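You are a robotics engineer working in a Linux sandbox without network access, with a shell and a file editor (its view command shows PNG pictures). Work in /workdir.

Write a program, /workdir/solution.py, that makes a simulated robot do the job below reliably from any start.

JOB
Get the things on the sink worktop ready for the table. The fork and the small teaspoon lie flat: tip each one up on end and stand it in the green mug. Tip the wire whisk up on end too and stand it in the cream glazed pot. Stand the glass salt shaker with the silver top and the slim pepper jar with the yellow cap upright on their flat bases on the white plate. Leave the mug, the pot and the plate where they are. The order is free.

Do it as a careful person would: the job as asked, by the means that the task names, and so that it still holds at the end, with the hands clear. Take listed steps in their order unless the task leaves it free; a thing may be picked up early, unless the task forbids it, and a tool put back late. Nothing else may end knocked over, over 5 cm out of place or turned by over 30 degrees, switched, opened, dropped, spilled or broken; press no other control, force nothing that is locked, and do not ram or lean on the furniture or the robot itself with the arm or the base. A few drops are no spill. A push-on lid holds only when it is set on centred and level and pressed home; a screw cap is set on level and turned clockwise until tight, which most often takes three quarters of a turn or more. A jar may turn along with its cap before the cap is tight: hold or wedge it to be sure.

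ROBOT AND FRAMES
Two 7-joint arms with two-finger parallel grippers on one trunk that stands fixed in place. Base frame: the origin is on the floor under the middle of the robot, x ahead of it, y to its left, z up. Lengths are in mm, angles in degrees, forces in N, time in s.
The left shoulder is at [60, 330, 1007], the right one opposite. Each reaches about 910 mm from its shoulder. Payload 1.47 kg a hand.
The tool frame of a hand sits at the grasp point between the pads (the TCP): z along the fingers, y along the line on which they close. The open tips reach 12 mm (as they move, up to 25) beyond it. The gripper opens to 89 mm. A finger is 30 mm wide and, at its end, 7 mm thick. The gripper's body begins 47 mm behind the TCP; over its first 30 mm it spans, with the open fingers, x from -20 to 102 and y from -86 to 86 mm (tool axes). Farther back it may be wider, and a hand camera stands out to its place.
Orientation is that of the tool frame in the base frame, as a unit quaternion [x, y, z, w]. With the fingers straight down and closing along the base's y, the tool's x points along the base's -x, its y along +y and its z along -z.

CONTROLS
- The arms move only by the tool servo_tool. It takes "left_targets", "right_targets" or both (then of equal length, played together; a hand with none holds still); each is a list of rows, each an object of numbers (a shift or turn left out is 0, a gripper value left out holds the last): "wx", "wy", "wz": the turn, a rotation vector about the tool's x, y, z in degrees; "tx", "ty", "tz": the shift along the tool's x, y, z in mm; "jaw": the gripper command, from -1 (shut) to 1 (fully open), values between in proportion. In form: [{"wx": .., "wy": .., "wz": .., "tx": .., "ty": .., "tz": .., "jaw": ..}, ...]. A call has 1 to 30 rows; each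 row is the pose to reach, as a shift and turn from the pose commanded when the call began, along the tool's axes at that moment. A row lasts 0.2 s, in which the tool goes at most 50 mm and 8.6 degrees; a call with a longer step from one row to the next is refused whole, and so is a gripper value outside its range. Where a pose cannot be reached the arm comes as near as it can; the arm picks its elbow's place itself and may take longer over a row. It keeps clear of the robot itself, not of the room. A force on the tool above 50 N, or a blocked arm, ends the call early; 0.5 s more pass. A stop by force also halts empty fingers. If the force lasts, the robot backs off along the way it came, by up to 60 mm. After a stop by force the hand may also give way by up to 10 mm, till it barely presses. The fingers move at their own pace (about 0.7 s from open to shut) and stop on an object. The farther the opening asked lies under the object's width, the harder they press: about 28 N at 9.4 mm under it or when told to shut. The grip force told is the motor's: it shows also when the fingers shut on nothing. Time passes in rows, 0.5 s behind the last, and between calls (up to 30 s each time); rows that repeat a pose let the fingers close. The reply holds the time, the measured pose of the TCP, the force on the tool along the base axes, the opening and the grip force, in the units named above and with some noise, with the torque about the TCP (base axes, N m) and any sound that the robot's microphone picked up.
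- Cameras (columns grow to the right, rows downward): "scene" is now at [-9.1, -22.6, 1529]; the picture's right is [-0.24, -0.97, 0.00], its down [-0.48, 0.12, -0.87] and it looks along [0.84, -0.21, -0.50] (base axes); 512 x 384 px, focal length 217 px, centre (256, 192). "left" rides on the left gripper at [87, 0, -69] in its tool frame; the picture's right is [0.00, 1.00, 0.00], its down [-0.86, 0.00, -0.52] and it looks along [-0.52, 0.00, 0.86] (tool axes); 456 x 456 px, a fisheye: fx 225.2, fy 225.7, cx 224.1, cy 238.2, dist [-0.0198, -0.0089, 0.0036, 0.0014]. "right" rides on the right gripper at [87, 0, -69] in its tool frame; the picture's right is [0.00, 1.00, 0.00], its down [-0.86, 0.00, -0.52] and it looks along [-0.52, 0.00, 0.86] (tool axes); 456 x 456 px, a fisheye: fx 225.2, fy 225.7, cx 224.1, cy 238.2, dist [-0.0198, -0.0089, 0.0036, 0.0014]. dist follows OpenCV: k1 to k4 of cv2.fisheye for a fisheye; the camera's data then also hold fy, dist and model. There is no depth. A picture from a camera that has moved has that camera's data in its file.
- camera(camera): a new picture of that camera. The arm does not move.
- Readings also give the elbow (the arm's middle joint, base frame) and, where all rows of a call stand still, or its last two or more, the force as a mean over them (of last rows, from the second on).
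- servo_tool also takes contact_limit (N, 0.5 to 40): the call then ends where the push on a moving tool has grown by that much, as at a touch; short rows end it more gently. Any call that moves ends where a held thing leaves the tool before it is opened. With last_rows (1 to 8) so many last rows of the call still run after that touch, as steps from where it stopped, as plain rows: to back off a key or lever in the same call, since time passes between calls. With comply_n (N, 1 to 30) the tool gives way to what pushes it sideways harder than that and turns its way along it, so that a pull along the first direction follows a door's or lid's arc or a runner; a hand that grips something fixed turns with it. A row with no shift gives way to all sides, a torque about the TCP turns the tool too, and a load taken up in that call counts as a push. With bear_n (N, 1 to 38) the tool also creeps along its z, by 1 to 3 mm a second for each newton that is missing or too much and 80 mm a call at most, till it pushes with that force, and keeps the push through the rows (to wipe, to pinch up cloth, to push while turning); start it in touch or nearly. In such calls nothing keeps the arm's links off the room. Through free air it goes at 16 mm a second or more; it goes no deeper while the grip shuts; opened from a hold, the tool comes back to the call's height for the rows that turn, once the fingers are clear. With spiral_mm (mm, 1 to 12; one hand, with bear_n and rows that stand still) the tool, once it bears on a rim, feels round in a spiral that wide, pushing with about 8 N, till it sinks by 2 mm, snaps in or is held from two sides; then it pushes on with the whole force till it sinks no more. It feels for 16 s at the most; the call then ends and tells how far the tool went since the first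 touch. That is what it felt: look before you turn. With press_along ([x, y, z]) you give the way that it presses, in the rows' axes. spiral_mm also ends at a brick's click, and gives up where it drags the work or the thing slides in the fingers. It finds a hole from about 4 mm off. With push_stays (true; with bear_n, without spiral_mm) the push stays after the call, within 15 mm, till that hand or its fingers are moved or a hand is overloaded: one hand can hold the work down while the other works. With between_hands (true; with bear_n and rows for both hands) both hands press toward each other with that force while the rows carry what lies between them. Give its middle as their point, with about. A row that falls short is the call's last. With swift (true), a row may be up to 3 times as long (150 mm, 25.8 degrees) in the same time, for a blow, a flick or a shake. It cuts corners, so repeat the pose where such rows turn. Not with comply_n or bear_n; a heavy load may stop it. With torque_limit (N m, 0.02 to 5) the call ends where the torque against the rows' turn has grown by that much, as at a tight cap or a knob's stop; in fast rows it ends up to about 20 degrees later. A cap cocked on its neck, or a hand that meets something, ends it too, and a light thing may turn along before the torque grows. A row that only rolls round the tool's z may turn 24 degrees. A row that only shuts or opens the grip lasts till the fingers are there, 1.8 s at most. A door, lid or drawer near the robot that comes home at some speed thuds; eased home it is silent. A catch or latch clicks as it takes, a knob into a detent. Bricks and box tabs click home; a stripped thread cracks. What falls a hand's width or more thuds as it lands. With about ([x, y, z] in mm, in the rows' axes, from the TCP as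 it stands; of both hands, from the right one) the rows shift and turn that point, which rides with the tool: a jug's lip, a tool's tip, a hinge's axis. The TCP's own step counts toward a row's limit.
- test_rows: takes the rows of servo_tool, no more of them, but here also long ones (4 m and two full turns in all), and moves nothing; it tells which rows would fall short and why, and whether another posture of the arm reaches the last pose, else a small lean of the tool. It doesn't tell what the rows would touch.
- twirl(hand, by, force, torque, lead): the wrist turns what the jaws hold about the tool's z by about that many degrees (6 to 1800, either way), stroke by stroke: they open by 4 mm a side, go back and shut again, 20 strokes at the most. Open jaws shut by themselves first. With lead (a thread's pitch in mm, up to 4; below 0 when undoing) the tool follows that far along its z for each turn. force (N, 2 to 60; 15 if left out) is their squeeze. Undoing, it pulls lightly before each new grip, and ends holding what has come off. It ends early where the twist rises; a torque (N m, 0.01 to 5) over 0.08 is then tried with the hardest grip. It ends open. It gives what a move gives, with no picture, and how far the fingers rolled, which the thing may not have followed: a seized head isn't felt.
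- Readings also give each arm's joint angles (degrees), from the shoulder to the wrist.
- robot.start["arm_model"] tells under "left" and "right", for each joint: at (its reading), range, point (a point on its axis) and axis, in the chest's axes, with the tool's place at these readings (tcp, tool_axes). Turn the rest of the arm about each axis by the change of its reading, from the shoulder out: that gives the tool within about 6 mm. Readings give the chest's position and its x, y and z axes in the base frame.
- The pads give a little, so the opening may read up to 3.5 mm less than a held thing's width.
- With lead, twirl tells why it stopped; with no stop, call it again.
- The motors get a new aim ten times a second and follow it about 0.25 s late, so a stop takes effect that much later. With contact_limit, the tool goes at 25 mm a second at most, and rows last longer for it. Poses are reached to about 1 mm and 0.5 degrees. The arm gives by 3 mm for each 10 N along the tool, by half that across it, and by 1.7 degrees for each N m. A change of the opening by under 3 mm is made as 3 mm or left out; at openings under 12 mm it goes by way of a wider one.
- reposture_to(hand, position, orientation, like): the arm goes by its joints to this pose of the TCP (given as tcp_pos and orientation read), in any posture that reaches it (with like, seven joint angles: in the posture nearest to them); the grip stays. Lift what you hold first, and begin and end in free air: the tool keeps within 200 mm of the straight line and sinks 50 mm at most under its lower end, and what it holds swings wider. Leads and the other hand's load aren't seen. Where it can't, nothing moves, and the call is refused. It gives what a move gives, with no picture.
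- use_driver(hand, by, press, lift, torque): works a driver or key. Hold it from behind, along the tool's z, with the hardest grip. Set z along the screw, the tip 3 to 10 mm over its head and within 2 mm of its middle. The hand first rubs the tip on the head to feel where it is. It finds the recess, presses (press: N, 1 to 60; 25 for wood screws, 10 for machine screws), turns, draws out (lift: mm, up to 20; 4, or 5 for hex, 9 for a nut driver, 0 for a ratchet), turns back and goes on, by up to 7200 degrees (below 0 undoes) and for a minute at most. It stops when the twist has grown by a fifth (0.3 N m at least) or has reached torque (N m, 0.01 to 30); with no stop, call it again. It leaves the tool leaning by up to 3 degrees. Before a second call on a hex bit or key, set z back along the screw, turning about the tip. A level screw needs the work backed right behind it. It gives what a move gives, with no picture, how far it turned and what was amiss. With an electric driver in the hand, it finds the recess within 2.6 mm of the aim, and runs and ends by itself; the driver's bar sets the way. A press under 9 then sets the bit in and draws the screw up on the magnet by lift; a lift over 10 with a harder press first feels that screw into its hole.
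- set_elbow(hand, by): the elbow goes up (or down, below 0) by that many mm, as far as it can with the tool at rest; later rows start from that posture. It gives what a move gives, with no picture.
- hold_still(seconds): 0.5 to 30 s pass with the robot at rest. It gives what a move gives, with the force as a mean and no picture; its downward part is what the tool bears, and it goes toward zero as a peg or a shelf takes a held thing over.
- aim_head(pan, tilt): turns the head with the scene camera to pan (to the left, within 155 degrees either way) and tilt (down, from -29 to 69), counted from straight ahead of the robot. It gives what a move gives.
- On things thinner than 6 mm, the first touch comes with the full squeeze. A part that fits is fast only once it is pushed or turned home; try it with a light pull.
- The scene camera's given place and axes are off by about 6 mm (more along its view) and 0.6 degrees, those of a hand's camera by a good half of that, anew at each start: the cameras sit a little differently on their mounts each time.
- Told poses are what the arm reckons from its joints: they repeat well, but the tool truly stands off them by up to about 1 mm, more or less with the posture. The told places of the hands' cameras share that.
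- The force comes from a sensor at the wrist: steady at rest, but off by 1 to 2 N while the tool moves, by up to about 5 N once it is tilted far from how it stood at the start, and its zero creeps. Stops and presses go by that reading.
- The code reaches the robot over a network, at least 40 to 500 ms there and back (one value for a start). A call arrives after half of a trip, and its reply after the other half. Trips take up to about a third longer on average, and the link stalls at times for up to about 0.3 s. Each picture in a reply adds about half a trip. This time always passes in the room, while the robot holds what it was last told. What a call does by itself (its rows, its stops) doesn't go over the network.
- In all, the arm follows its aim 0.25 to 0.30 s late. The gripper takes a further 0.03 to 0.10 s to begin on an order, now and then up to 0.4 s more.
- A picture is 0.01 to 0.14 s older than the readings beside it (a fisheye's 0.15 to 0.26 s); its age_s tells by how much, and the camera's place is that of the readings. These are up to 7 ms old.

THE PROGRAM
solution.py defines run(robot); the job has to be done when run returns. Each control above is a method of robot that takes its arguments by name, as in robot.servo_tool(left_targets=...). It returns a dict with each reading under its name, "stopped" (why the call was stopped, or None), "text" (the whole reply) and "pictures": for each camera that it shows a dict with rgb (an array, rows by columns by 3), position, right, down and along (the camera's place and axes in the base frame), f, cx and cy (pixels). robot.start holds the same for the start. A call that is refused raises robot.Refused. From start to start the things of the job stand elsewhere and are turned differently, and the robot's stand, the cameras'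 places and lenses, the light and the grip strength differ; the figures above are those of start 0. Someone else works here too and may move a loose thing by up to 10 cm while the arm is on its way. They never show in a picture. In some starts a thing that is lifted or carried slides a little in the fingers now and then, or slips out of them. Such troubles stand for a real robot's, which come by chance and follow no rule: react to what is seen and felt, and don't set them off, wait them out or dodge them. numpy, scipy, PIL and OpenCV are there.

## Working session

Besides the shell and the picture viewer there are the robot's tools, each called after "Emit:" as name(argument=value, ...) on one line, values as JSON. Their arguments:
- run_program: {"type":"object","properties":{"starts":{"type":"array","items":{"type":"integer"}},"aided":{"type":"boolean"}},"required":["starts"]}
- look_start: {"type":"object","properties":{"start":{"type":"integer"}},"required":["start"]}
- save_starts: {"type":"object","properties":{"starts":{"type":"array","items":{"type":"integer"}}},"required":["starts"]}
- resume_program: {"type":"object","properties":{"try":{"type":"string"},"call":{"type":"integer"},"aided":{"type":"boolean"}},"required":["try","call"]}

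Start 0 reads:
clock: 0.0
left_tcp_pos: [320.0, 20.0, 1316.1]
left_orientation: [0.0, 1.0, -0.001, 0.0]
left_contact_force: [0.0, 0.0, 0.0]
left_ft_torque: [0.0, 0.0, 0.0]
left_grip_width: 88.9
left_finger_force: 0.0
left_joint angles: [39.5, 14.5, 17.8, 34.6, -5.8, 131.4, -127.0]
left_elbow: [143.9, 240.0, 1278.1]
right_tcp_pos: [252.5, -199.1, 1315.8]
right_orientation: [0.001, 1.0, 0.0, 0.001]
right_contact_force: [0.0, 0.0, 0.0]
right_ft_torque: [0.0, 0.0, 0.0]
right_grip_width: 88.9
right_finger_force: 0.1
right_joint angles: [54.0, -24.8, -9.7, 77.4, -5.2, 127.0, -137.9]
right_elbow: [22.0, -397.0, 1295.0]
chest position: [-0.2, 0.1, 1007.0]
chest axes: [[1.0, -0.0004, 0.0], [0.0004, 1.0, 0.0], [0.0, 0.0, 1.0]]
head pan, tilt: [-13.7, 29.8]
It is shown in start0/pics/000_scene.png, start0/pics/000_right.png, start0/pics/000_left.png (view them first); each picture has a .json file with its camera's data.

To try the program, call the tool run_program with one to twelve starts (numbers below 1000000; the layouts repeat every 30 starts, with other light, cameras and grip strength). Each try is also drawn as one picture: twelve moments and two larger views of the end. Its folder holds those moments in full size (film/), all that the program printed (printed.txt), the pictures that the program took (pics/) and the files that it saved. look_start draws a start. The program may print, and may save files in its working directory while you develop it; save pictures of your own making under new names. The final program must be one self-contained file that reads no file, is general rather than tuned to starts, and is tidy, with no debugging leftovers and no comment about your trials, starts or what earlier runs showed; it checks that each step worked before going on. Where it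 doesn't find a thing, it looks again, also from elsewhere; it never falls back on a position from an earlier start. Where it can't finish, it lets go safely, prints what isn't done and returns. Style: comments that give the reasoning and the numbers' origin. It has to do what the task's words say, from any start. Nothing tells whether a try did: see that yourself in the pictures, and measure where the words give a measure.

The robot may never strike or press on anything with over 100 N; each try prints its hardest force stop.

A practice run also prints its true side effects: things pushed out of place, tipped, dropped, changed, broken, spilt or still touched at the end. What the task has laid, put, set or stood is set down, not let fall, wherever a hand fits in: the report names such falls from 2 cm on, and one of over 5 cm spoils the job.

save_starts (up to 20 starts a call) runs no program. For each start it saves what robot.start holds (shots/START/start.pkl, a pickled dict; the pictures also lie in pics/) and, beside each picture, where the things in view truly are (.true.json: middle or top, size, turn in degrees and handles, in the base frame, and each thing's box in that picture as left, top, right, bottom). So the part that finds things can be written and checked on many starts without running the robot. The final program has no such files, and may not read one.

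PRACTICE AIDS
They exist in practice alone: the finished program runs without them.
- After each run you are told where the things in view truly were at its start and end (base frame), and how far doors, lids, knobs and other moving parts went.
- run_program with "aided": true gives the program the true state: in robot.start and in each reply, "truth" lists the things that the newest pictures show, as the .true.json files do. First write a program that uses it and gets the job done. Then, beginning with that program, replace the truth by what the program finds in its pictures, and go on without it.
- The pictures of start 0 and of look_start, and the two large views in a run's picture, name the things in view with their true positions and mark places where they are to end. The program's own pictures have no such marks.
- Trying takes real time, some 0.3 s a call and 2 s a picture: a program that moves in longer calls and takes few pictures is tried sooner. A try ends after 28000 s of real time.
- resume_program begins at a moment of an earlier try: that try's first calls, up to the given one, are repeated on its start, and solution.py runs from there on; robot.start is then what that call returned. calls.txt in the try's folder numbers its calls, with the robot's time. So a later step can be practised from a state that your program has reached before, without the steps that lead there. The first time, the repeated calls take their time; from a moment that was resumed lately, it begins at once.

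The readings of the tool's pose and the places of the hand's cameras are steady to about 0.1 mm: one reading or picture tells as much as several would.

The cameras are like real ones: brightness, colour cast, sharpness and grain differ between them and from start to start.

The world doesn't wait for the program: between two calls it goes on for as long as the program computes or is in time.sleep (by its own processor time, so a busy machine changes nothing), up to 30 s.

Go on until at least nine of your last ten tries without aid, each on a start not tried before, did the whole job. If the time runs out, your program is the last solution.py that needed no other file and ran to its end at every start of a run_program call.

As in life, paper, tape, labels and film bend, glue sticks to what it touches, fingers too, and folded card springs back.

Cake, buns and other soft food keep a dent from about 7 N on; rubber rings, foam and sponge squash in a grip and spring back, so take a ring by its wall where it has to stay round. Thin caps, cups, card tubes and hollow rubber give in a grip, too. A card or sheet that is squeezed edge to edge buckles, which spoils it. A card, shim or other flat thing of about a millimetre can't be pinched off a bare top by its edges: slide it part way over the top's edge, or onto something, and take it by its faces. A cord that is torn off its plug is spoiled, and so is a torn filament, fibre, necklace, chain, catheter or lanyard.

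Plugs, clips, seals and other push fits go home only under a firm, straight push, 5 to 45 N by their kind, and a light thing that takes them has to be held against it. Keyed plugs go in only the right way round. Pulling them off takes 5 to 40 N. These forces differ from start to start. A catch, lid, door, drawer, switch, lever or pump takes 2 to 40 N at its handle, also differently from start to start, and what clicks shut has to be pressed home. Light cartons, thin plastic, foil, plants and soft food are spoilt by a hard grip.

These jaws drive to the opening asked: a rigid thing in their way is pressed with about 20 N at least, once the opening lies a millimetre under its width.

```bash
cd /workdir; ls -laR . | head -60; for f in start0/pics/*.json; do echo $f; cat $f; echo; done; nproc; free -g; python3 -c "import cv2, scipy, numpy; print(cv2.__version__, scipy.__version__, numpy.__version__)"; pip list 2>/dev/null
```

```text
.:
total 16
drwxr-xr-x  4 agent agent 4096 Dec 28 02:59 .
drwxr-xr-x 22 root  root  4096 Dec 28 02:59 ..
drwxr-xr-x  2 agent agent 4096 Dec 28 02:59 pics
drwxr-xr-x  3 agent agent 4096 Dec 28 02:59 start0

./pics:
total 8
drwxr-xr-x 2 agent agent 4096 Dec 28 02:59 .
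drwxr-xr-x 4 agent agent 4096 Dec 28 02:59 ..

./start0:
total 12
drwxr-xr-x 3 agent agent 4096 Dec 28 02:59 .
drwxr-xr-x 4 agent agent 4096 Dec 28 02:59 ..
drwxr-xr-x 2 agent agent 4096 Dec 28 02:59 pics

./start0/pics:
total 884
drwxr-xr-x 2 agent agent   4096 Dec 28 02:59 .
drwxr-xr-x 3 agent agent   4096 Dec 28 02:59 ..
-rw-r--r-- 1 agent agent    271 Jan  1  1970 000_left.json
-rw-r--r-- 1 agent agent 273009 Jan  1  1970 000_left.png
-rw-r--r-- 1 agent agent    270 Jan  1  1970 000_right.json
-rw-r--r-- 1 agent agent 277268 Jan  1  1970 000_right.png
-rw-r--r-- 1 agent agent    195 Jan  1  1970 000_scene.json
-rw-r--r-- 1 agent agent 329843 Jan  1  1970 000_scene.png
start0/pics/000_left.json
{"position": [233.4, 20.6, 1385.4], "right": [0.0013, 1.0, -0.0011], "down": [0.8559, -0.0005, 0.5171], "along": [0.5171, -0.0015, -0.8559], "f": 225.2, "cx": 224.1, "cy": 238.2, "fy": 225.7, "dist": [-0.0198, -0.0089, 0.0036, 0.0014], "model": "fisheye", "age_s": 0.223}
start0/pics/000_right.json
{"position": [165.3, -200.0, 1384.1], "right": [0.0037, 1.0, 0.0004], "down": [0.8548, -0.0034, 0.519], "along": [0.519, -0.0016, -0.8548], "f": 225.2, "cx": 224.1, "cy": 238.2, "fy": 225.7, "dist": [-0.0198, -0.0089, 0.0036, 0.0014], "model": "fisheye", "age_s": 0.222}
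start0/pics/000_scene.json
{"position": [-9.1, -22.6, 1529.0], "right": [-0.2372, -0.9715, 0.0], "down": [-0.4834, 0.118, -0.8674], "along": [0.8426, -0.2057, -0.4976], "f": 216.8, "cx": 256.0, "cy": 192.0, "age_s": 0.019}
2
               total        used        free      shared  buff/cache   available
Mem:               3           0           3           0           0           3
Swap:              0           0           0
4.12.0 1.16.1 2.3.5
```

View /workdir/start0/pics/000_scene.png

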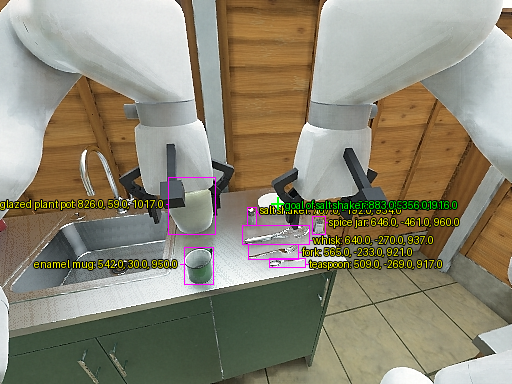

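View /workdir/start0/pics/000_right.png

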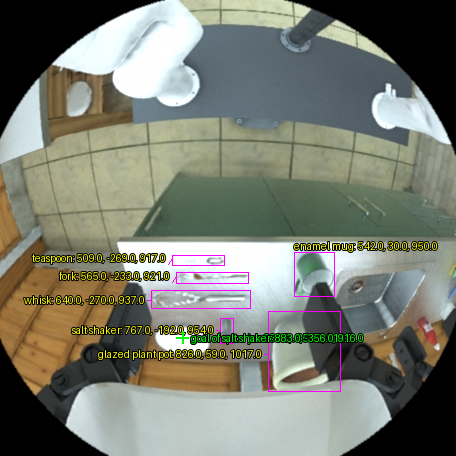

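View /workdir/start0/pics/000_left.png

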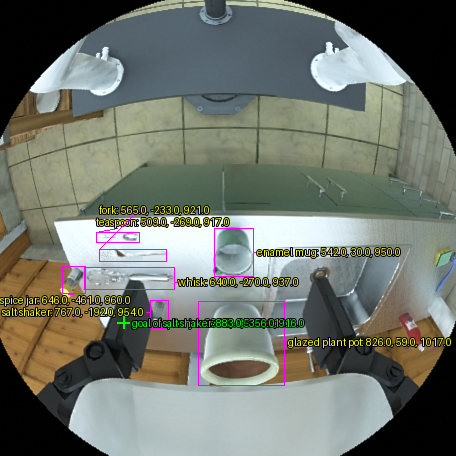

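Emit:
save_starts(starts=[0,1,2,3,4,5,6,7,8,9,10,11,12,13,14,15,16,17,18,19])

```text
shots/0: start.pkl, pics/000_scene.true.json, pics/000_right.true.json, pics/000_left.true.json
shots/1: start.pkl, pics/000_scene.true.json, pics/000_right.true.json, pics/000_left.true.json
shots/2: start.pkl, pics/000_scene.true.json, pics/000_right.true.json, pics/000_left.true.json
shots/3: start.pkl, pics/000_scene.true.json, pics/000_right.true.json, pics/000_left.true.json
shots/4: start.pkl, pics/000_scene.true.json, pics/000_right.true.json, pics/000_left.true.json
shots/5: start.pkl, pics/000_scene.true.json, pics/000_right.true.json, pics/000_left.true.json
shots/6: start.pkl, pics/000_scene.true.json, pics/000_right.true.json, pics/000_left.true.json
shots/7: start.pkl, pics/000_scene.true.json, pics/000_right.true.json, pics/000_left.true.json
shots/8: start.pkl, pics/000_scene.true.json, pics/000_right.true.json, pics/000_left.true.json
shots/9: start.pkl, pics/000_scene.true.json, pics/000_right.true.json, pics/000_left.true.json
shots/10: start.pkl, pics/000_scene.true.json, pics/000_right.true.json, pics/000_left.true.json
shots/11: start.pkl, pics/000_scene.true.json, pics/000_right.true.json, pics/000_left.true.json
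shots/12: start.pkl, pics/000_scene.true.json, pics/000_right.true.json, pics/000_left.true.json
shots/13: start.pkl, pics/000_scene.true.json, pics/000_right.true.json, pics/000_left.true.json
shots/14: start.pkl, pics/000_scene.true.json, pics/000_right.true.json, pics/000_left.true.json
shots/15: start.pkl, pics/000_scene.true.json, pics/000_right.true.json, pics/000_left.true.json
shots/16: start.pkl, pics/000_scene.true.json, pics/000_right.true.json, pics/000_left.true.json
shots/17: start.pkl, pics/000_scene.true.json, pics/000_right.true.json, pics/000_left.true.json
shots/18: start.pkl, pics/000_scene.true.json, pics/000_right.true.json, pics/000_left.true.json
shots/19: start.pkl, pics/000_scene.true.json, pics/000_right.true.json, pics/000_left.true.json
```

Emit:
look_start(start=1)

```text
clock: 0.0
left_tcp_pos: [303.6, 102.9, 1316.1]
left_orientation: [0.0, 1.0, -0.002, 0.001]
left_contact_force: [0.0, 0.0, 0.0]
left_ft_torque: [0.0, 0.0, 0.0]
left_grip_width: 88.7
left_finger_force: 0.1
left_joint angles: [34.2, -6.6, 7.2, 61.9, 1.1, 124.5, -138.0]
left_elbow: [71.0, 314.0, 1303.9]
right_tcp_pos: [282.6, -152.2, 1315.7]
right_orientation: [0.0, 1.0, -0.001, 0.0]
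right_contact_force: [0.0, 0.0, 0.0]
right_ft_torque: [0.0, 0.0, 0.0]
right_grip_width: 88.7
right_finger_force: 0.1
right_joint angles: [51.0, -15.8, -8.0, 70.7, -2.7, 124.9, -138.3]
right_elbow: [47.0, -358.0, 1303.0]
chest position: [0.0, -0.0, 1006.9]
chest axes: [[1.0, 0.0, 0.0], [0.0, 1.0, 0.0], [0.0, 0.0, 1.0]]
head pan, tilt: [-12.9, 37.9]
pictures: runs/002_start1/pics/000_scene.png, runs/002_start1/pics/000_right.png, runs/002_start1/pics/000_left.png
```

Emit:
save_starts(starts=[20,21,22,23,24,25,26,27,28,29])

```text
shots/20: start.pkl, pics/000_scene.true.json, pics/000_right.true.json, pics/000_left.true.json
shots/21: start.pkl, pics/000_scene.true.json, pics/000_right.true.json, pics/000_left.true.json
shots/22: start.pkl, pics/000_scene.true.json, pics/000_right.true.json, pics/000_left.true.json
shots/23: start.pkl, pics/000_scene.true.json, pics/000_right.true.json, pics/000_left.true.json
shots/24: start.pkl, pics/000_scene.true.json, pics/000_right.true.json, pics/000_left.true.json
shots/25: start.pkl, pics/000_scene.true.json, pics/000_right.true.json, pics/000_left.true.json
shots/26: start.pkl, pics/000_scene.true.json, pics/000_right.true.json, pics/000_left.true.json
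shots/27: start.pkl, pics/000_scene.true.json, pics/000_right.true.json, pics/000_left.true.json
shots/28: start.pkl, pics/000_scene.true.json, pics/000_right.true.json, pics/000_left.true.json
shots/29: start.pkl, pics/000_scene.true.json, pics/000_right.true.json, pics/000_left.true.json
```

```bash
cd /workdir; ls shots/0 shots/0/pics; cat shots/0/pics/*.true.json; python3 -c "
import pickle
d=pickle.load(open('shots/0/start.pkl','rb'))
for k,v in d.items():
    if k=='pictures':
        for c,p in v.items(): print(c,{a:(b if a!='rgb' else b.shape) for a,b in p.items()})
    else: print(k,':',v)
"
```

```text
shots/0:
pics
start.pkl

shots/0/pics:
000_left.json
000_left.png
000_left.true.json
000_right.json
000_right.png
000_right.true.json
000_scene.json
000_scene.png
000_scene.true.json
{"time_s": 0.0, "things": [{"name": "teaspoon", "centre": [509.0, -269.0, 917.0], "size": [140.0, 29.0, 14.0], "yaw": 91.0, "tilt": 0, "foot_top_z": [910.0, 924.0], "handles": [[509.0, -289.0, 917.0]], "box": [96, 232, 139, 242]}, {"name": "enamel mug", "centre": [542.0, 30.0, 950.0], "size": [118.0, 86.0, 80.0], "yaw": -36.0, "tilt": 0, "foot_top_z": [910.0, 990.0], "handles": [[588.0, -4.0, 961.0]], "box": [214, 228, 253, 276]}, {"name": "fork", "centre": [565.0, -233.0, 921.0], "size": [195.0, 25.0, 22.0], "yaw": -90.0, "tilt": 0, "foot_top_z": [910.0, 932.0], "handles": [[565.0, -206.0, 917.0]], "box": [99, 249, 166, 261]}, {"name": "whisk", "centre": [640.0, -270.0, 937.0], "size": [289.0, 56.0, 53.0], "yaw": -92.0, "tilt": 0, "foot_top_z": [910.0, 963.0], "handles": [[641.0, -190.0, 924.0]], "box": [84, 267, 174, 289]}, {"name": "glazed plant pot", "centre": [826.0, 59.0, 1017.0], "size": [216.0, 211.0, 215.0], "yaw": -86.0, "tilt": 0, "foot_top_z": [910.0, 1125.0], "box": [198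, 301, 284, 385]}, {"name": "spice jar", "centre": [646.0, -461.0, 960.0], "size": [43.0, 43.0, 100.0], "yaw": -17.0, "tilt": 0, "foot_top_z": [910.0, 1010.0], "box": [62, 266, 85, 293]}, {"name": "side plate", "top": [883.0, -356.0, 916.0], "size": [117.0, 117.0], "yaw": -16.0}, {"name": "salt shaker", "centre": [767.0, -192.0, 954.0], "size": [42.0, 42.0, 88.0], "yaw": -20.0, "tilt": 0, "foot_top_z": [910.0, 998.0], "box": [150, 300, 168, 328]}]}{"time_s": 0.0, "things": [{"name": "teaspoon", "centre": [509.0, -269.0, 917.0], "size": [140.0, 29.0, 14.0], "yaw": 91.0, "tilt": 0, "foot_top_z": [910.0, 924.0], "handles": [[509.0, -289.0, 917.0]], "box": [172, 255, 224, 265]}, {"name": "enamel mug", "centre": [542.0, 30.0, 950.0], "size": [118.0, 86.0, 80.0], "yaw": -36.0, "tilt": 0, "foot_top_z": [910.0, 990.0], "handles": [[588.0, -4.0, 961.0]], "box": [294, 252, 334, 296]}, {"name": "fork", "centre": [565.0, -233.0, 921.0], "size": [195.0, 25.0, 22.0], "yaw": -90.0, "tilt": 0, "foot_top_z": [910.0, 932.0], "handles": [[565.0, -206.0, 917.0]], "box": [176, 272, 248, 283]}, {"name": "whisk", "centre": [640.0, -270.0, 937.0], "size": [289.0, 56.0, 53.0], "yaw": -92.0, "tilt": 0, "foot_top_z": [910.0, 963.0], "handles": [[641.0, -190.0, 924.0]], "box": [151, 290, 250, 308]}, {"name": "glazed plant pot", "centre": [826.0, 59.0, 1017.0], "size": [216.0, 211.0, 215.0], "yaw": -86.0, "tilt": 0, "foot_top_z": [910.0, 1125.0], "box": [268, 311, 340, 391]}, {"name": "spice jar", "centre": [646.0, -461.0, 960.0], "size": [43.0, 43.0, 100.0], "yaw": -17.0, "tilt": 0, "foot_top_z": [910.0, 1010.0]}, {"name": "side plate", "top": [883.0, -356.0, 916.0], "size": [117.0, 117.0], "yaw": -16.0}, {"name": "salt shaker", "centre": [767.0, -192.0, 954.0], "size": [42.0, 42.0, 88.0], "yaw": -20.0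, "tilt": 0, "foot_top_z": [910.0, 998.0], "box": [220, 318, 233, 343]}]}{"time_s": 0.0, "things": [{"name": "teaspoon", "centre": [509.0, -269.0, 917.0], "size": [140.0, 29.0, 14.0], "yaw": 91.0, "tilt": 0, "foot_top_z": [910.0, 924.0], "handles": [[509.0, -289.0, 917.0]], "box": [269, 258, 305, 267]}, {"name": "enamel mug", "centre": [542.0, 30.0, 950.0], "size": [118.0, 86.0, 80.0], "yaw": -36.0, "tilt": 0, "foot_top_z": [910.0, 990.0], "handles": [[588.0, -4.0, 961.0]], "box": [184, 247, 213, 284]}, {"name": "fork", "centre": [565.0, -233.0, 921.0], "size": [195.0, 25.0, 22.0], "yaw": -90.0, "tilt": 0, "foot_top_z": [910.0, 932.0], "handles": [[565.0, -206.0, 917.0]], "box": [248, 244, 298, 259]}, {"name": "whisk", "centre": [640.0, -270.0, 937.0], "size": [289.0, 56.0, 53.0], "yaw": -92.0, "tilt": 0, "foot_top_z": [910.0, 963.0], "handles": [[641.0, -190.0, 924.0]], "box": [242, 225, 309, 244]}, {"name": "glazed plant pot", "centre": [826.0, 59.0, 1017.0], "size": [216.0, 211.0, 215.0], "yaw": -86.0, "tilt": 0, "foot_top_z": [910.0, 1125.0], "box": [168, 177, 215, 234]}, {"name": "spice jar", "centre": [646.0, -461.0, 960.0], "size": [43.0, 43.0, 100.0], "yaw": -17.0, "tilt": 0, "foot_top_z": [910.0, 1010.0], "box": [312, 216, 325, 234]}, {"name": "side plate", "top": [883.0, -356.0, 916.0], "size": [117.0, 117.0], "yaw": -16.0}, {"name": "salt shaker", "centre": [767.0, -192.0, 954.0], "size": [42.0, 42.0, 88.0], "yaw": -20.0, "tilt": 0, "foot_top_z": [910.0, 998.0], "box": [247, 207, 256, 225]}]}stopped : None
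text : clock: 0.0
left_tcp_pos: [320.0, 20.0, 1316.1]
left_orientation: [0.0, 1.0, -0.001, 0.0]
left_contact_force: [0.0, 0.0, 0.0]
left_ft_torque: [0.0, 0.0, 0.0]
left_grip_width: 88.9
left_finger_force: 0.0
left_joint angles: [39.5, 14.5, 17.8, 34.6, -5.8, 131.4, -127.0]
left_elbow: [143.9, 240.0, 1278.1]
right_tcp_pos: [252.5, -199.1, 1315.8]
right_orientation: [0.001, 1.0, 0.0, 0.001]
right_contact_force: [0.0, 0.0, 0.0]
right_ft_torque: [0.0, 0.0, 0.0]
right_grip_width: 88.9
right_finger_force: 0.1
right_joint angles: [54.0, -24.8, -9.7, 77.4, -5.2, 127.0, -137.9]
right_elbow: [22.0, -397.0, 1295.0]
chest position: [-0.2, 0.1, 1007.0]
chest axes: [[1.0, -0.0004, 0.0], [0.0004, 1.0, 0.0], [0.0, 0.0, 1.0]]
head pan, tilt: [-13.7, 29.8]
clock : 0.0
left_tcp_pos : [320.0, 20.0, 1316.1]
left_orientation : [0.0, 1.0, -0.001, 0.0]
left_contact_force : [0.0, 0.0, 0.0]
left_ft_torque : [0.0, 0.0, 0.0]
left_grip_width : 88.9
left_finger_force : 0.0
left_joint angles : [39.5, 14.5, 17.8, 34.6, -5.8, 131.4, -127.0]
left_elbow : [143.9, 240.0, 1278.1]
right_tcp_pos : [252.5, -199.1, 1315.8]
right_orientation : [0.001, 1.0, 0.0, 0.001]
right_contact_force : [0.0, 0.0, 0.0]
right_ft_torque : [0.0, 0.0, 0.0]
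right_grip_width : 88.9
right_finger_force : 0.1
right_joint angles : [54.0, -24.8, -9.7, 77.4, -5.2, 127.0, -137.9]
right_elbow : [22.0, -397.0, 1295.0]
chest position : [-0.2, 0.1, 1007.0]
chest axes : [[1.0, -0.0004, 0.0], [0.0004, 1.0, 0.0], [0.0, 0.0, 1.0]]
head pan, tilt : [-13.7, 29.8]
scene {'position': array([  -9.1,  -22.6, 1529. ]), 'right': array([-0.2372, -0.9715,  0.    ]), 'down': array([-0.4834,  0.118 , -0.8674]), 'along': array([ 0.8426, -0.2057, -0.4976]), 'f': 216.8, 'cx': 256.0, 'cy': 192.0, 'age_s': 0.019, 'rgb': (384, 512, 3)}
right {'position': array([ 165.3, -200. , 1384.1]), 'right': array([3.7e-03, 1.0e+00, 4.0e-04]), 'down': array([ 0.8548, -0.0034,  0.519 ]), 'along': array([ 0.519 , -0.0016, -0.8548]), 'f': 225.2, 'cx': 224.1, 'cy': 238.2, 'fy': 225.7, 'dist': array([-0.0198, -0.0089,  0.0036,  0.0014]), 'model': 'fisheye', 'age_s': 0.222, 'rgb': (456, 456, 3)}
left {'position': array([ 233.4,   20.6, 1385.4]), 'right': array([ 0.0013,  1.    , -0.0011]), 'down': array([ 8.559e-01, -5.000e-04,  5.171e-01]), 'along': array([ 0.5171, -0.0015, -0.8559]), 'f': 225.2, 'cx': 224.1, 'cy': 238.2, 'fy': 225.7, 'dist': array([-0.0198, -0.0089,  0.0036,  0.0014]), 'model': 'fisheye', 'age_s': 0.223, 'rgb': (456, 456, 3)}
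arm_model : {'left': {'at': [39.46, 14.46, 17.8, 34.6, -5.75, 131.4, -127.03], 'range': [[-175.0, 175.0], [-116.0, 118.0], [-175.0, 175.0], [-3.0, 181.0], [-175.0, 175.0], [-95.0, 178.0], [-175.0, 175.0]], 'point': [[60.0, 330.0, 0.0], [60.0, 330.0, 0.0], [116.5, 283.5, 283.7], [143.7, 240.3, 271.2], [274.1, 81.2, 555.8], [274.1, 81.2, 555.8], [319.9, 20.4, 458.8]], 'axis': [[0.0, 0.0, -1.0], [0.6356, 0.772, 0.0], [-0.1928, 0.1587, -0.9683], [0.8337, 0.5469, -0.0763], [-0.4525, 0.5974, -0.6621], [0.7978, 0.6029, -0.0012], [0.0004, 0.0016, 1.0]], 'slides': [False, False, False, False, False, False, False], 'tcp': [319.9, 20.2, 309.0], 'tool_axes': [[-1.0, -0.0008, 0.0004], [-0.0008, 1.0, -0.0016], [-0.0004, -0.0016, -1.0]]}, 'right': {'at': [53.95, -24.84, -9.71, 77.38, -5.19, 126.97, -137.92], 'range': [[-175.0, 175.0], [-116.0, 118.0], [-175.0, 175.0], [-3.0, 181.0], [-175.0, 175.0], [-95.0, 178.0], [-175.0, 175.0]], 'point': [[60.0, -330.0, 0.0], [60.0, -330.0, 0.0], [-12.4, -429.5, 265.9], [22.4, -396.8, 287.6], [195.4, -249.9, 555.6], [195.4, -249.9, 555.6], [252.1, -199.1, 458.6]], 'axis': [[0.0, 0.0, 1.0], [-0.8085, 0.5885, 0.0], [-0.2472, -0.3396, 0.9075], [-0.7069, 0.7038, 0.0709], [0.5927, 0.5347, 0.6024], [-0.669, 0.7432, -0.0014], [0.0018, -0.0003, -1.0]], 'slides': [False, False, False, False, False, False, False], 'tcp': [252.4, -199.1, 308.9], 'tool_axes': [[-1.0, 0.0016, -0.0018], [0.0016, 1.0, -0.0003], [0.0018, -0.0003, -1.0]]}}
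```

View /workdir/runs/002_start1/pics/000_scene.png

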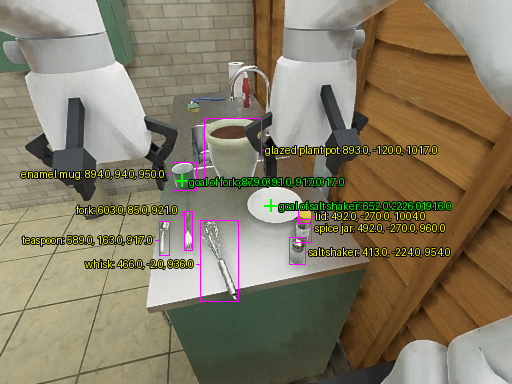

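```bash
cd /workdir; mkdir -p dev; cat > dev/common.py <<'E'
import json,pickle,numpy as np,cv2,glob
def truth(s):
    T={}
    for c in ['scene','left','right']:
        for t in json.load(open(f'/workdir/shots/{s}/pics/000_{c}.true.json'))['things']:
            T.setdefault(t['name'],t)
    return T
def start(s): return pickle.load(open(f'/workdir/shots/{s}/start.pkl','rb'))
E
cd dev; python3 -c "
from common import *
for s in range(30):
    T=truth(s); d=start(s)
    print(s, d['left_tcp_pos'], d['right_tcp_pos'], d['head pan, tilt'], d['chest position'], round(d['pictures']['scene']['f']), d['pictures']['left']['f'],d['pictures']['right']['f'])
    for n in sorted(T):
        t=T[n]; print('    ',n, t.get('centre',t.get('top')), t['size'], t['yaw'], t.get('tilt'), t.get('foot_top_z'), t.get('handles',''))
" | sed 's/\.0\b//g' | head -150
python3 -c "
from common import *
for k in range(3):
    ims=[start(s)['pictures']['scene']['rgb'] for s in range(k*12,min(30,k*12+12))]
    while len(ims)<12: ims.append(ims[0]*0)
    cv2.imwrite(f'/workdir/pics/m{k}.png',np.vstack([np.hstack(ims[i*4:i*4+4]) for i in range(3)])[:,:,::-1])
"
```

```text
0 [320, 20, 1316.1] [252.5, -199.1, 1315.8] [-13.7, 29.8] [-0.2, 0.1, 1007] 217 225.2 225.2
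     enamel mug [542, 30, 950] [118, 86, 80] -36 0 [910, 990] [[588, -4, 961]]
     fork [565, -233, 921] [195, 25, 22] -90 0 [910, 932] [[565, -206, 917]]
     glazed plant pot [826, 59, 1017] [216, 211, 215] -86 0 [910, 1125] 
     salt shaker [767, -192, 954] [42, 42, 88] -20 0 [910, 998] 
     side plate [883, -356, 916] [117, 117] -16 None None 
     spice jar [646, -461, 960] [43, 43, 100] -17 0 [910, 1010] 
     teaspoon [509, -269, 917] [140, 29, 14] 91 0 [910, 924] [[509, -289, 917]]
     whisk [640, -270, 937] [289, 56, 53] -92 0 [910, 963] [[641, -190, 924]]
1 [303.6, 102.9, 1316.1] [282.6, -152.2, 1315.7] [-12.9, 37.9] [0, -0, 1006.9] 252 225.2 225.2
     enamel mug [894, 94, 950] [118, 86, 80] 10 0 [910, 990] [[950, 103, 961]]
     fork [603, 85, 921] [195, 25, 22] -180 0 [910, 932] [[630, 85, 917]]
     glazed plant pot [893, -120, 1017] [216, 211, 215] 90 0 [910, 1125] 
     lid [492, -270, 1004] [39, 39, 18] 177 0 [995, 1013] 
     salt shaker [413, -224, 954] [42, 42, 88] -131 0 [910, 998] 
     side plate [652, -226, 916] [117, 117] 16 None None 
     spice jar [492, -270, 960] [43, 43, 100] 177 0 [910, 1010] 
     teaspoon [589, 163, 917] [140, 29, 14] -3 0 [910, 924] [[570, 164, 917]]
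     whisk [466, -2, 936] [289, 56, 53] 11 0 [908, 964] [[388, -19, 923]]
2 [299.3, 113.5, 1315.9] [263.5, -182.1, 1316.2] [-17.4, 44] [-0, -0.2, 1007.1] 200 225.2 225.2
     enamel mug [774, 71, 950] [118, 86, 80] 163 0 [910, 990] [[719, 88, 961]]
     fork [496, 85, 921] [195, 25, 22] -180 0 [910, 932] [[523, 85, 917]]
     glazed plant pot [810, -184, 1017] [216, 211, 215] 78 0 [910, 1125] 
     lid [380, -250, 1004] [39, 39, 18] -78 0 [995, 1013] 
     salt shaker [414, -59, 954] [42, 42, 88] -70 0 [910, 998] 
     side plate [542, -258, 916] [117, 117] 102 None None 
     spice jar [380, -250, 960] [43, 43, 100] -78 0 [910, 1010] 
     teaspoon [535, 145, 917] [140, 29, 14] -7 0 [910, 924] [[516, 147, 917]]
     whisk [496, 20, 937] [289, 56, 53] 180 0 [910, 963] [[576, 22, 924]]
3 [298.6, 115.6, 1316.1] [290.2, -134.9, 1315.6] [10.5, 38.9] [0.1, 0.1, 1007] 205 225.2 225.2
     enamel mug [514, 255, 950] [118, 86, 80] 44 0 [910, 990] [[555, 295, 961]]
     fork [535, -110, 921] [195, 25, 22] -90 0 [910, 932] [[535, -83, 917]]
     glazed plant pot [807, 236, 1017] [216, 211, 215] 115 0 [910, 1125] 
     salt shaker [734, -259, 954] [42, 42, 88] 67 0 [910, 998] 
     side plate [817, -59, 916] [117, 117] -170 None None 
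     spice jar [827, -261, 960] [43, 43, 100] -62 0 [910, 1010] 
     teaspoon [477, -5, 917] [140, 29, 14] 95 0 [910, 924] [[479, -25, 917]]
     whisk [600, -110, 937] [289, 56, 53] -90 0 [910, 963] [[598, -30, 924]]
4 [318.1, 38, 1315.7] [249.2, -202.6, 1316.1] [-4.5, 38] [0, 0, 1007.1] 235 225.2 225.2
     enamel mug [837, 76, 950] [118, 86, 80] 159 0 [910, 990] [[784, 97, 961]]
     fork [515, 94, 921] [195, 25, 22] -76 0 [910, 932] [[508, 121, 917]]
     glazed plant pot [872, -239, 1017] [216, 211, 215] -24 0 [910, 1125] 
     lid [378, -373, 1004] [39, 39, 18] 97 0 [995, 1013] 
     salt shaker [386, -217, 954] [42, 42, 88] -49 0 [910, 998] 
     side plate [590, -299, 916] [117, 117] 84 None None 
     spice jar [378, -373, 960] [43, 43, 100] 97 0 [910, 1010] 
     teaspoon [384, 77, 917] [140, 29, 14] -83 0 [910, 924] [[382, 96, 917]]
     whisk [540, -78, 937] [289, 56, 53] 180 0 [910, 963] [[620, -76, 924]]
5 [309.3, 84.6, 1315.9] [273.5, -165.3, 1315.6] [-10.1, 41.1] [0, -0.2, 1007.1] 265 225.2 225.2
     enamel mug [859, 60, 950] [118, 86, 80] -160 0 [910, 990] [[805, 41, 961]]
     fork [540, 21, 921] [195, 25, 22] -180 0 [910, 932] [[567, 21, 917]]
     glazed plant pot [853, -165, 1017] [216, 211, 215] 107 0 [910, 1125] 
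     lid [424, -113, 1004] [39, 39, 18] 179 0 [995, 1013] 
     salt shaker [387, 37, 954] [42, 42, 88] 10 0 [910, 998] 
     side plate [570, -202, 916] [117, 117] -5 None None 
     spice jar [424, -113, 960] [43, 43, 100] 179 0 [910, 1010] 
     teaspoon [556, 143, 917] [140, 29, 14] -23 0 [910, 924] [[538, 151, 917]]
     whisk [540, -44, 937] [289, 56, 53] -180 0 [910, 963] [[620, -42, 924]]
6 [304.6, 99.6, 1316.4] [299.3, -115.4, 1315.8] [14.6, 36.8] [-0.1, 0, 1007] 194 225.2 225.2
     enamel mug [553, 223, 950] [118, 86, 80] -58 0 [910, 990] [[583, 175, 961]]
     fork [565, -52, 921] [195, 25, 22] -90 0 [910, 932] [[565, -25, 917]]
     glazed plant pot [912, 240, 1017] [216, 211, 215] -10 0 [910, 1125] 
     salt shaker [544, -197, 954] [42, 42, 88] 155 0 [910, 998] 
     side plate [820, -2, 916] [117, 117] 180 None None 
     spice jar [844, -146, 960] [43, 43, 100] 48 0 [910, 1010] 
     teaspoon [510, -52, 917] [140, 29, 14] -90 0 [910, 924] [[510, -33, 917]]
     whisk [630, -52, 937] [289, 56, 53] -90 0 [910, 963] [[628, 28, 924]]
7 [311, 77.2, 1315.9] [262.7, -183.9, 1316.2] [-6.5, 38.2] [0, -0, 1007.1] 220 225.2 225.2
     enamel mug [810, 105, 950] [118, 86, 80] 131 0 [910, 990] [[773, 147, 961]]
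     fork [446, 50, 921] [195, 25, 22] 11 0 [910, 932] [[419, 45, 917]]
     glazed plant pot [861, -185, 1017] [216, 211, 215] -35 0 [910, 1125] 
     lid [435, -405, 1004] [39, 39, 18] -79 0 [995, 1013] 
     salt shaker [386, -157, 954] [42, 42, 88] -40 0 [910, 998] 
     side plate [590, -237, 916] [117, 117] 90 None None 
     spice jar [435, -405, 960] [43, 43, 100] -79 0 [910, 1010] 
     teaspoon [415, 152, 917] [140, 29, 14] -31 0 [910, 924] [[398, 162, 917]]
     whisk [540, -47, 937] [289, 56, 53] -180 0 [910, 963] [[620, -45, 924]]
8 [306.5, 93.7, 1315.8] [292.4, -131.1, 1344] [3.7, 37.9] [-0.1, 0, 1007.1] 193 225.2 225.2
     enamel mug [771, 107, 950] [118, 86, 80] 164 0 [910, 990] [[716, 123, 961]]
     fork [540, 116, 921] [195, 25, 22] -180 0 [910, 932] [[567, 116, 917]]
     glazed plant pot [836, -180, 1017] [216, 211, 215] -100 0 [910, 1125] 
     lid [426, -113, 1004] [39, 39, 18] -55 0 [995, 1013] 
     salt shaker [421, -203, 954] [42, 42, 88] 40 0 [910, 998] 
     side plate [590, -139, 916] [117, 117] 90 None None 
     spice jar [426, -113, 960] [43, 43, 100] -55 0 [910, 1010] 
     teaspoon [540, 171, 917] [140, 29, 14] -180 0 [910, 924] [[559, 171, 917]]
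     whisk [488, 45, 937] [289, 56, 53] -5 0 [910, 963] [[408, 50, 924]]
9 [296, 122.9, 1316.1] [293.3, -130.2, 1316.3] [-12.2, 35.4] [-0.1, -0.1, 1007] 217 225.2 225.2
     enamel mug [809, 122, 950] [118, 86, 80] -25 0 [910, 990] [[860, 98, 961]]
     fork [572, 85, 921] [195, 25, 22] -180 0 [910, 932] [[599, 85, 917]]
     glazed plant pot [868, -159, 1017] [216, 211, 215] 81 0 [910, 1125] 
     lid [385, -261, 1004] [39, 39, 18] 105 0 [995, 1013] 
     salt shaker [419, -95, 954] [42, 42, 88] -120 0 [910, 998] 
     side plate [605, -160, 916] [117, 117] 81 None None 
     spice jar [385, -261, 960] [43, 43, 100] 105 0 [910, 1010] 
     teaspoon [645, 145, 917] [140, 29, 14] -171 0 [910, 924] [[664, 148, 917]]
     whisk [572, 20, 937] [289, 56, 53] 180 0 [910, 963] [[652, 22, 924]]
10 [307.7, 87.2, 1316.1] [247, -204.1, 1316] [-10.6, 33.1] [-0.1, 0.1, 1007.1] 263 225.2 225.2
     enamel mug [879, 136, 950] [118, 86, 80] -135 0 [910, 990] [[839, 95, 961]]
     fork [707, 105, 921] [195, 25, 22] -76 0 [910, 932] [[700, 132, 917]]
     glazed plant pot [899, -260, 1017] [216, 211, 215] -81 0 [910, 1125] 
     lid [389, -409, 1004] [39, 39, 18] -118 0 [995, 1013] 
     salt shaker [400, -216, 954] [42, 42, 88] 107 0 [910, 998] 
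     side plate [590, -307, 916] [117, 117] 90 None None 
     spice jar [389, -409, 960] [43, 43, 100] -118 0 [910, 1010] 
     teaspoon [562, 134, 917] [140, 29, 14] 76 0 [910, 924] [[557, 115, 917]]
     whisk [540, -117, 937] [289, 56, 53] -180 0 [910, 963] [[620, -115, 924]]
11 [304.3, 99.7, 1315.9] [269.4, -173.7, 1316.1] [-13.4, 40.1] [0.1, 0, 1006.8] 210 225.2 225.2
     enamel mug [887, 66, 950] [118, 86, 80] -168 0 [910, 990] [[832, 54, 961]]
     fork [540, 35, 921] [195, 25, 22] -180 0 [910, 932] [[567, 35, 917]]
     glazed plant pot [858, -158, 1017] [216, 211, 215] -111 0 [910, 1125] 
     lid [398, -392, 1004] [39, 39, 18] -55 0 [995, 1013] 
     salt shaker [400, 93, 954] [42, 42, 88] 12 0 [910, 998] 
     side plate [560, -204, 916] [117, 117] 73 None None 
     spice jar [398, -392, 960] [43, 43, 100] -55 0 [910, 1010] 
     teaspoon [601, 140, 917] [140, 29, 14] -86 0 [910, 924] [[599, 160, 917]]
     whisk [540, -30, 937] [289, 56, 53] -180 0 [910, 963] [[620, -28, 924]]
12 [312.9, 67.4, 1316.4] [286.2, -142.2, 1315.2] [-17.3, 36.4] [0, 0.1, 1007.1] 231 225.2 225.2
     enamel mug [902, 42, 950] [118, 86, 80] -62 0 [910, 990] [[929, -8, 961]]
     fork [540, -7, 921] [195, 25, 22] -180 0 [910, 932] [[567, -7, 917]]
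     glazed plant pot [878, -187, 1017] [216, 211, 215] 74 0 [910, 1125] 
     lid [381, -248, 1004] [39, 39, 18] -11 0 [995, 1013] 
     salt shaker [492, 73, 954] [42, 42, 88] -99 0 [910, 998] 
     side plate [611, -229, 916] [117, 117] -90 None None 
     spice jar [381, -248, 960] [43, 43, 100] -11 0 [910, 1010] 
     teaspoon [587, 111, 917] [140, 29, 14] 46 0 [910, 924] [[574, 97, 917]]
     whisk [540, -72, 937] [289, 56, 53] -180 0 [910, 963] [[620, -70, 924]]
13 [293.9, 128.2, 1316.1] [284.9, -146.2, 1316] [-5.2, 38] [0.1, 0.1, 1006.9] 258 225.2 225.2
     enamel mug [866, 105, 950] [118, 86, 80] -167 0 [910, 990] [[811, 92, 961]]
     fork [619, 85, 921] [195, 25, 22] -180 0 [910, 932] [[646, 85, 917]]
     glazed plant pot [909, -120, 1017] [216, 211, 215] 90 0 [910, 1125] 
     lid [425, -310, 1004] [39, 39, 18] -77 0 [995, 1013] 
     salt shaker [383, -64, 954] [42, 42, 88] 46 0 [910, 998] 
     side plate [671, -147, 916] [117, 117] -3 None None 
     spice jar [425, -310, 960] [43, 43, 100] -77 0 [910, 1010] 
     teaspoon [531, 144, 917] [140, 29, 14] -166 0 [910, 924] [[550, 149, 917]]
     whisk [619, 20, 937] [289, 56, 53] 180 0 [910, 963] [[699, 22, 924]]
14 [311.9, 72.5, 1315.8] [267.9, -176, 1316] [-7.4, 37.2] [0, 0.1, 1007] 203 225.2 225.2
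     enamel mug [812, 60, 950] [118, 86, 80] -72 0 [910, 990] [[829, 6, 961]]
     fork [540, 22, 921] [195, 25, 22] -180 0 [910, 932] [[567, 22, 917]]
     glazed plant pot [891, -158, 1017] [216, 211, 215] 73 0 [910, 1125] 
     lid [446, -296, 1004] [39, 39, 18] -55 0 [995, 1013] 
     salt shaker [450, -132, 954] [42, 42, 88] 25 0 [910, 998] 
     side plate [623, -330, 916] [117, 117] 89 None None 
     spice jar [446, -296, 960] [43, 43, 100] -55 0 [910, 1010] 
     teaspoon [514, 143, 917] [140, 29, 14] 147 0 [910, 924] [[530, 132, 917]]
     whisk [540, -43, 937] [289, 56, 53] 180 0 [910, 963] [[620, -41, 924]]
15 [316.7, 49.1, 1316.1] [251.8, -198.6, 1316] [-11.9, 35.8] [0.2, 0.1, 1006.9] 203 225.2 225.2
     enamel mug [864, 58, 950] [118, 86, 80] -126 0 [910, 990] [[830, 13, 961]]
     fork [542, 51, 921] [195, 25, 22] -1 0 [910, 932] [[515, 52, 917]]Exception ignored on flushing sys.stdout:
BrokenPipeError: [Errno 32] Broken pipe
```

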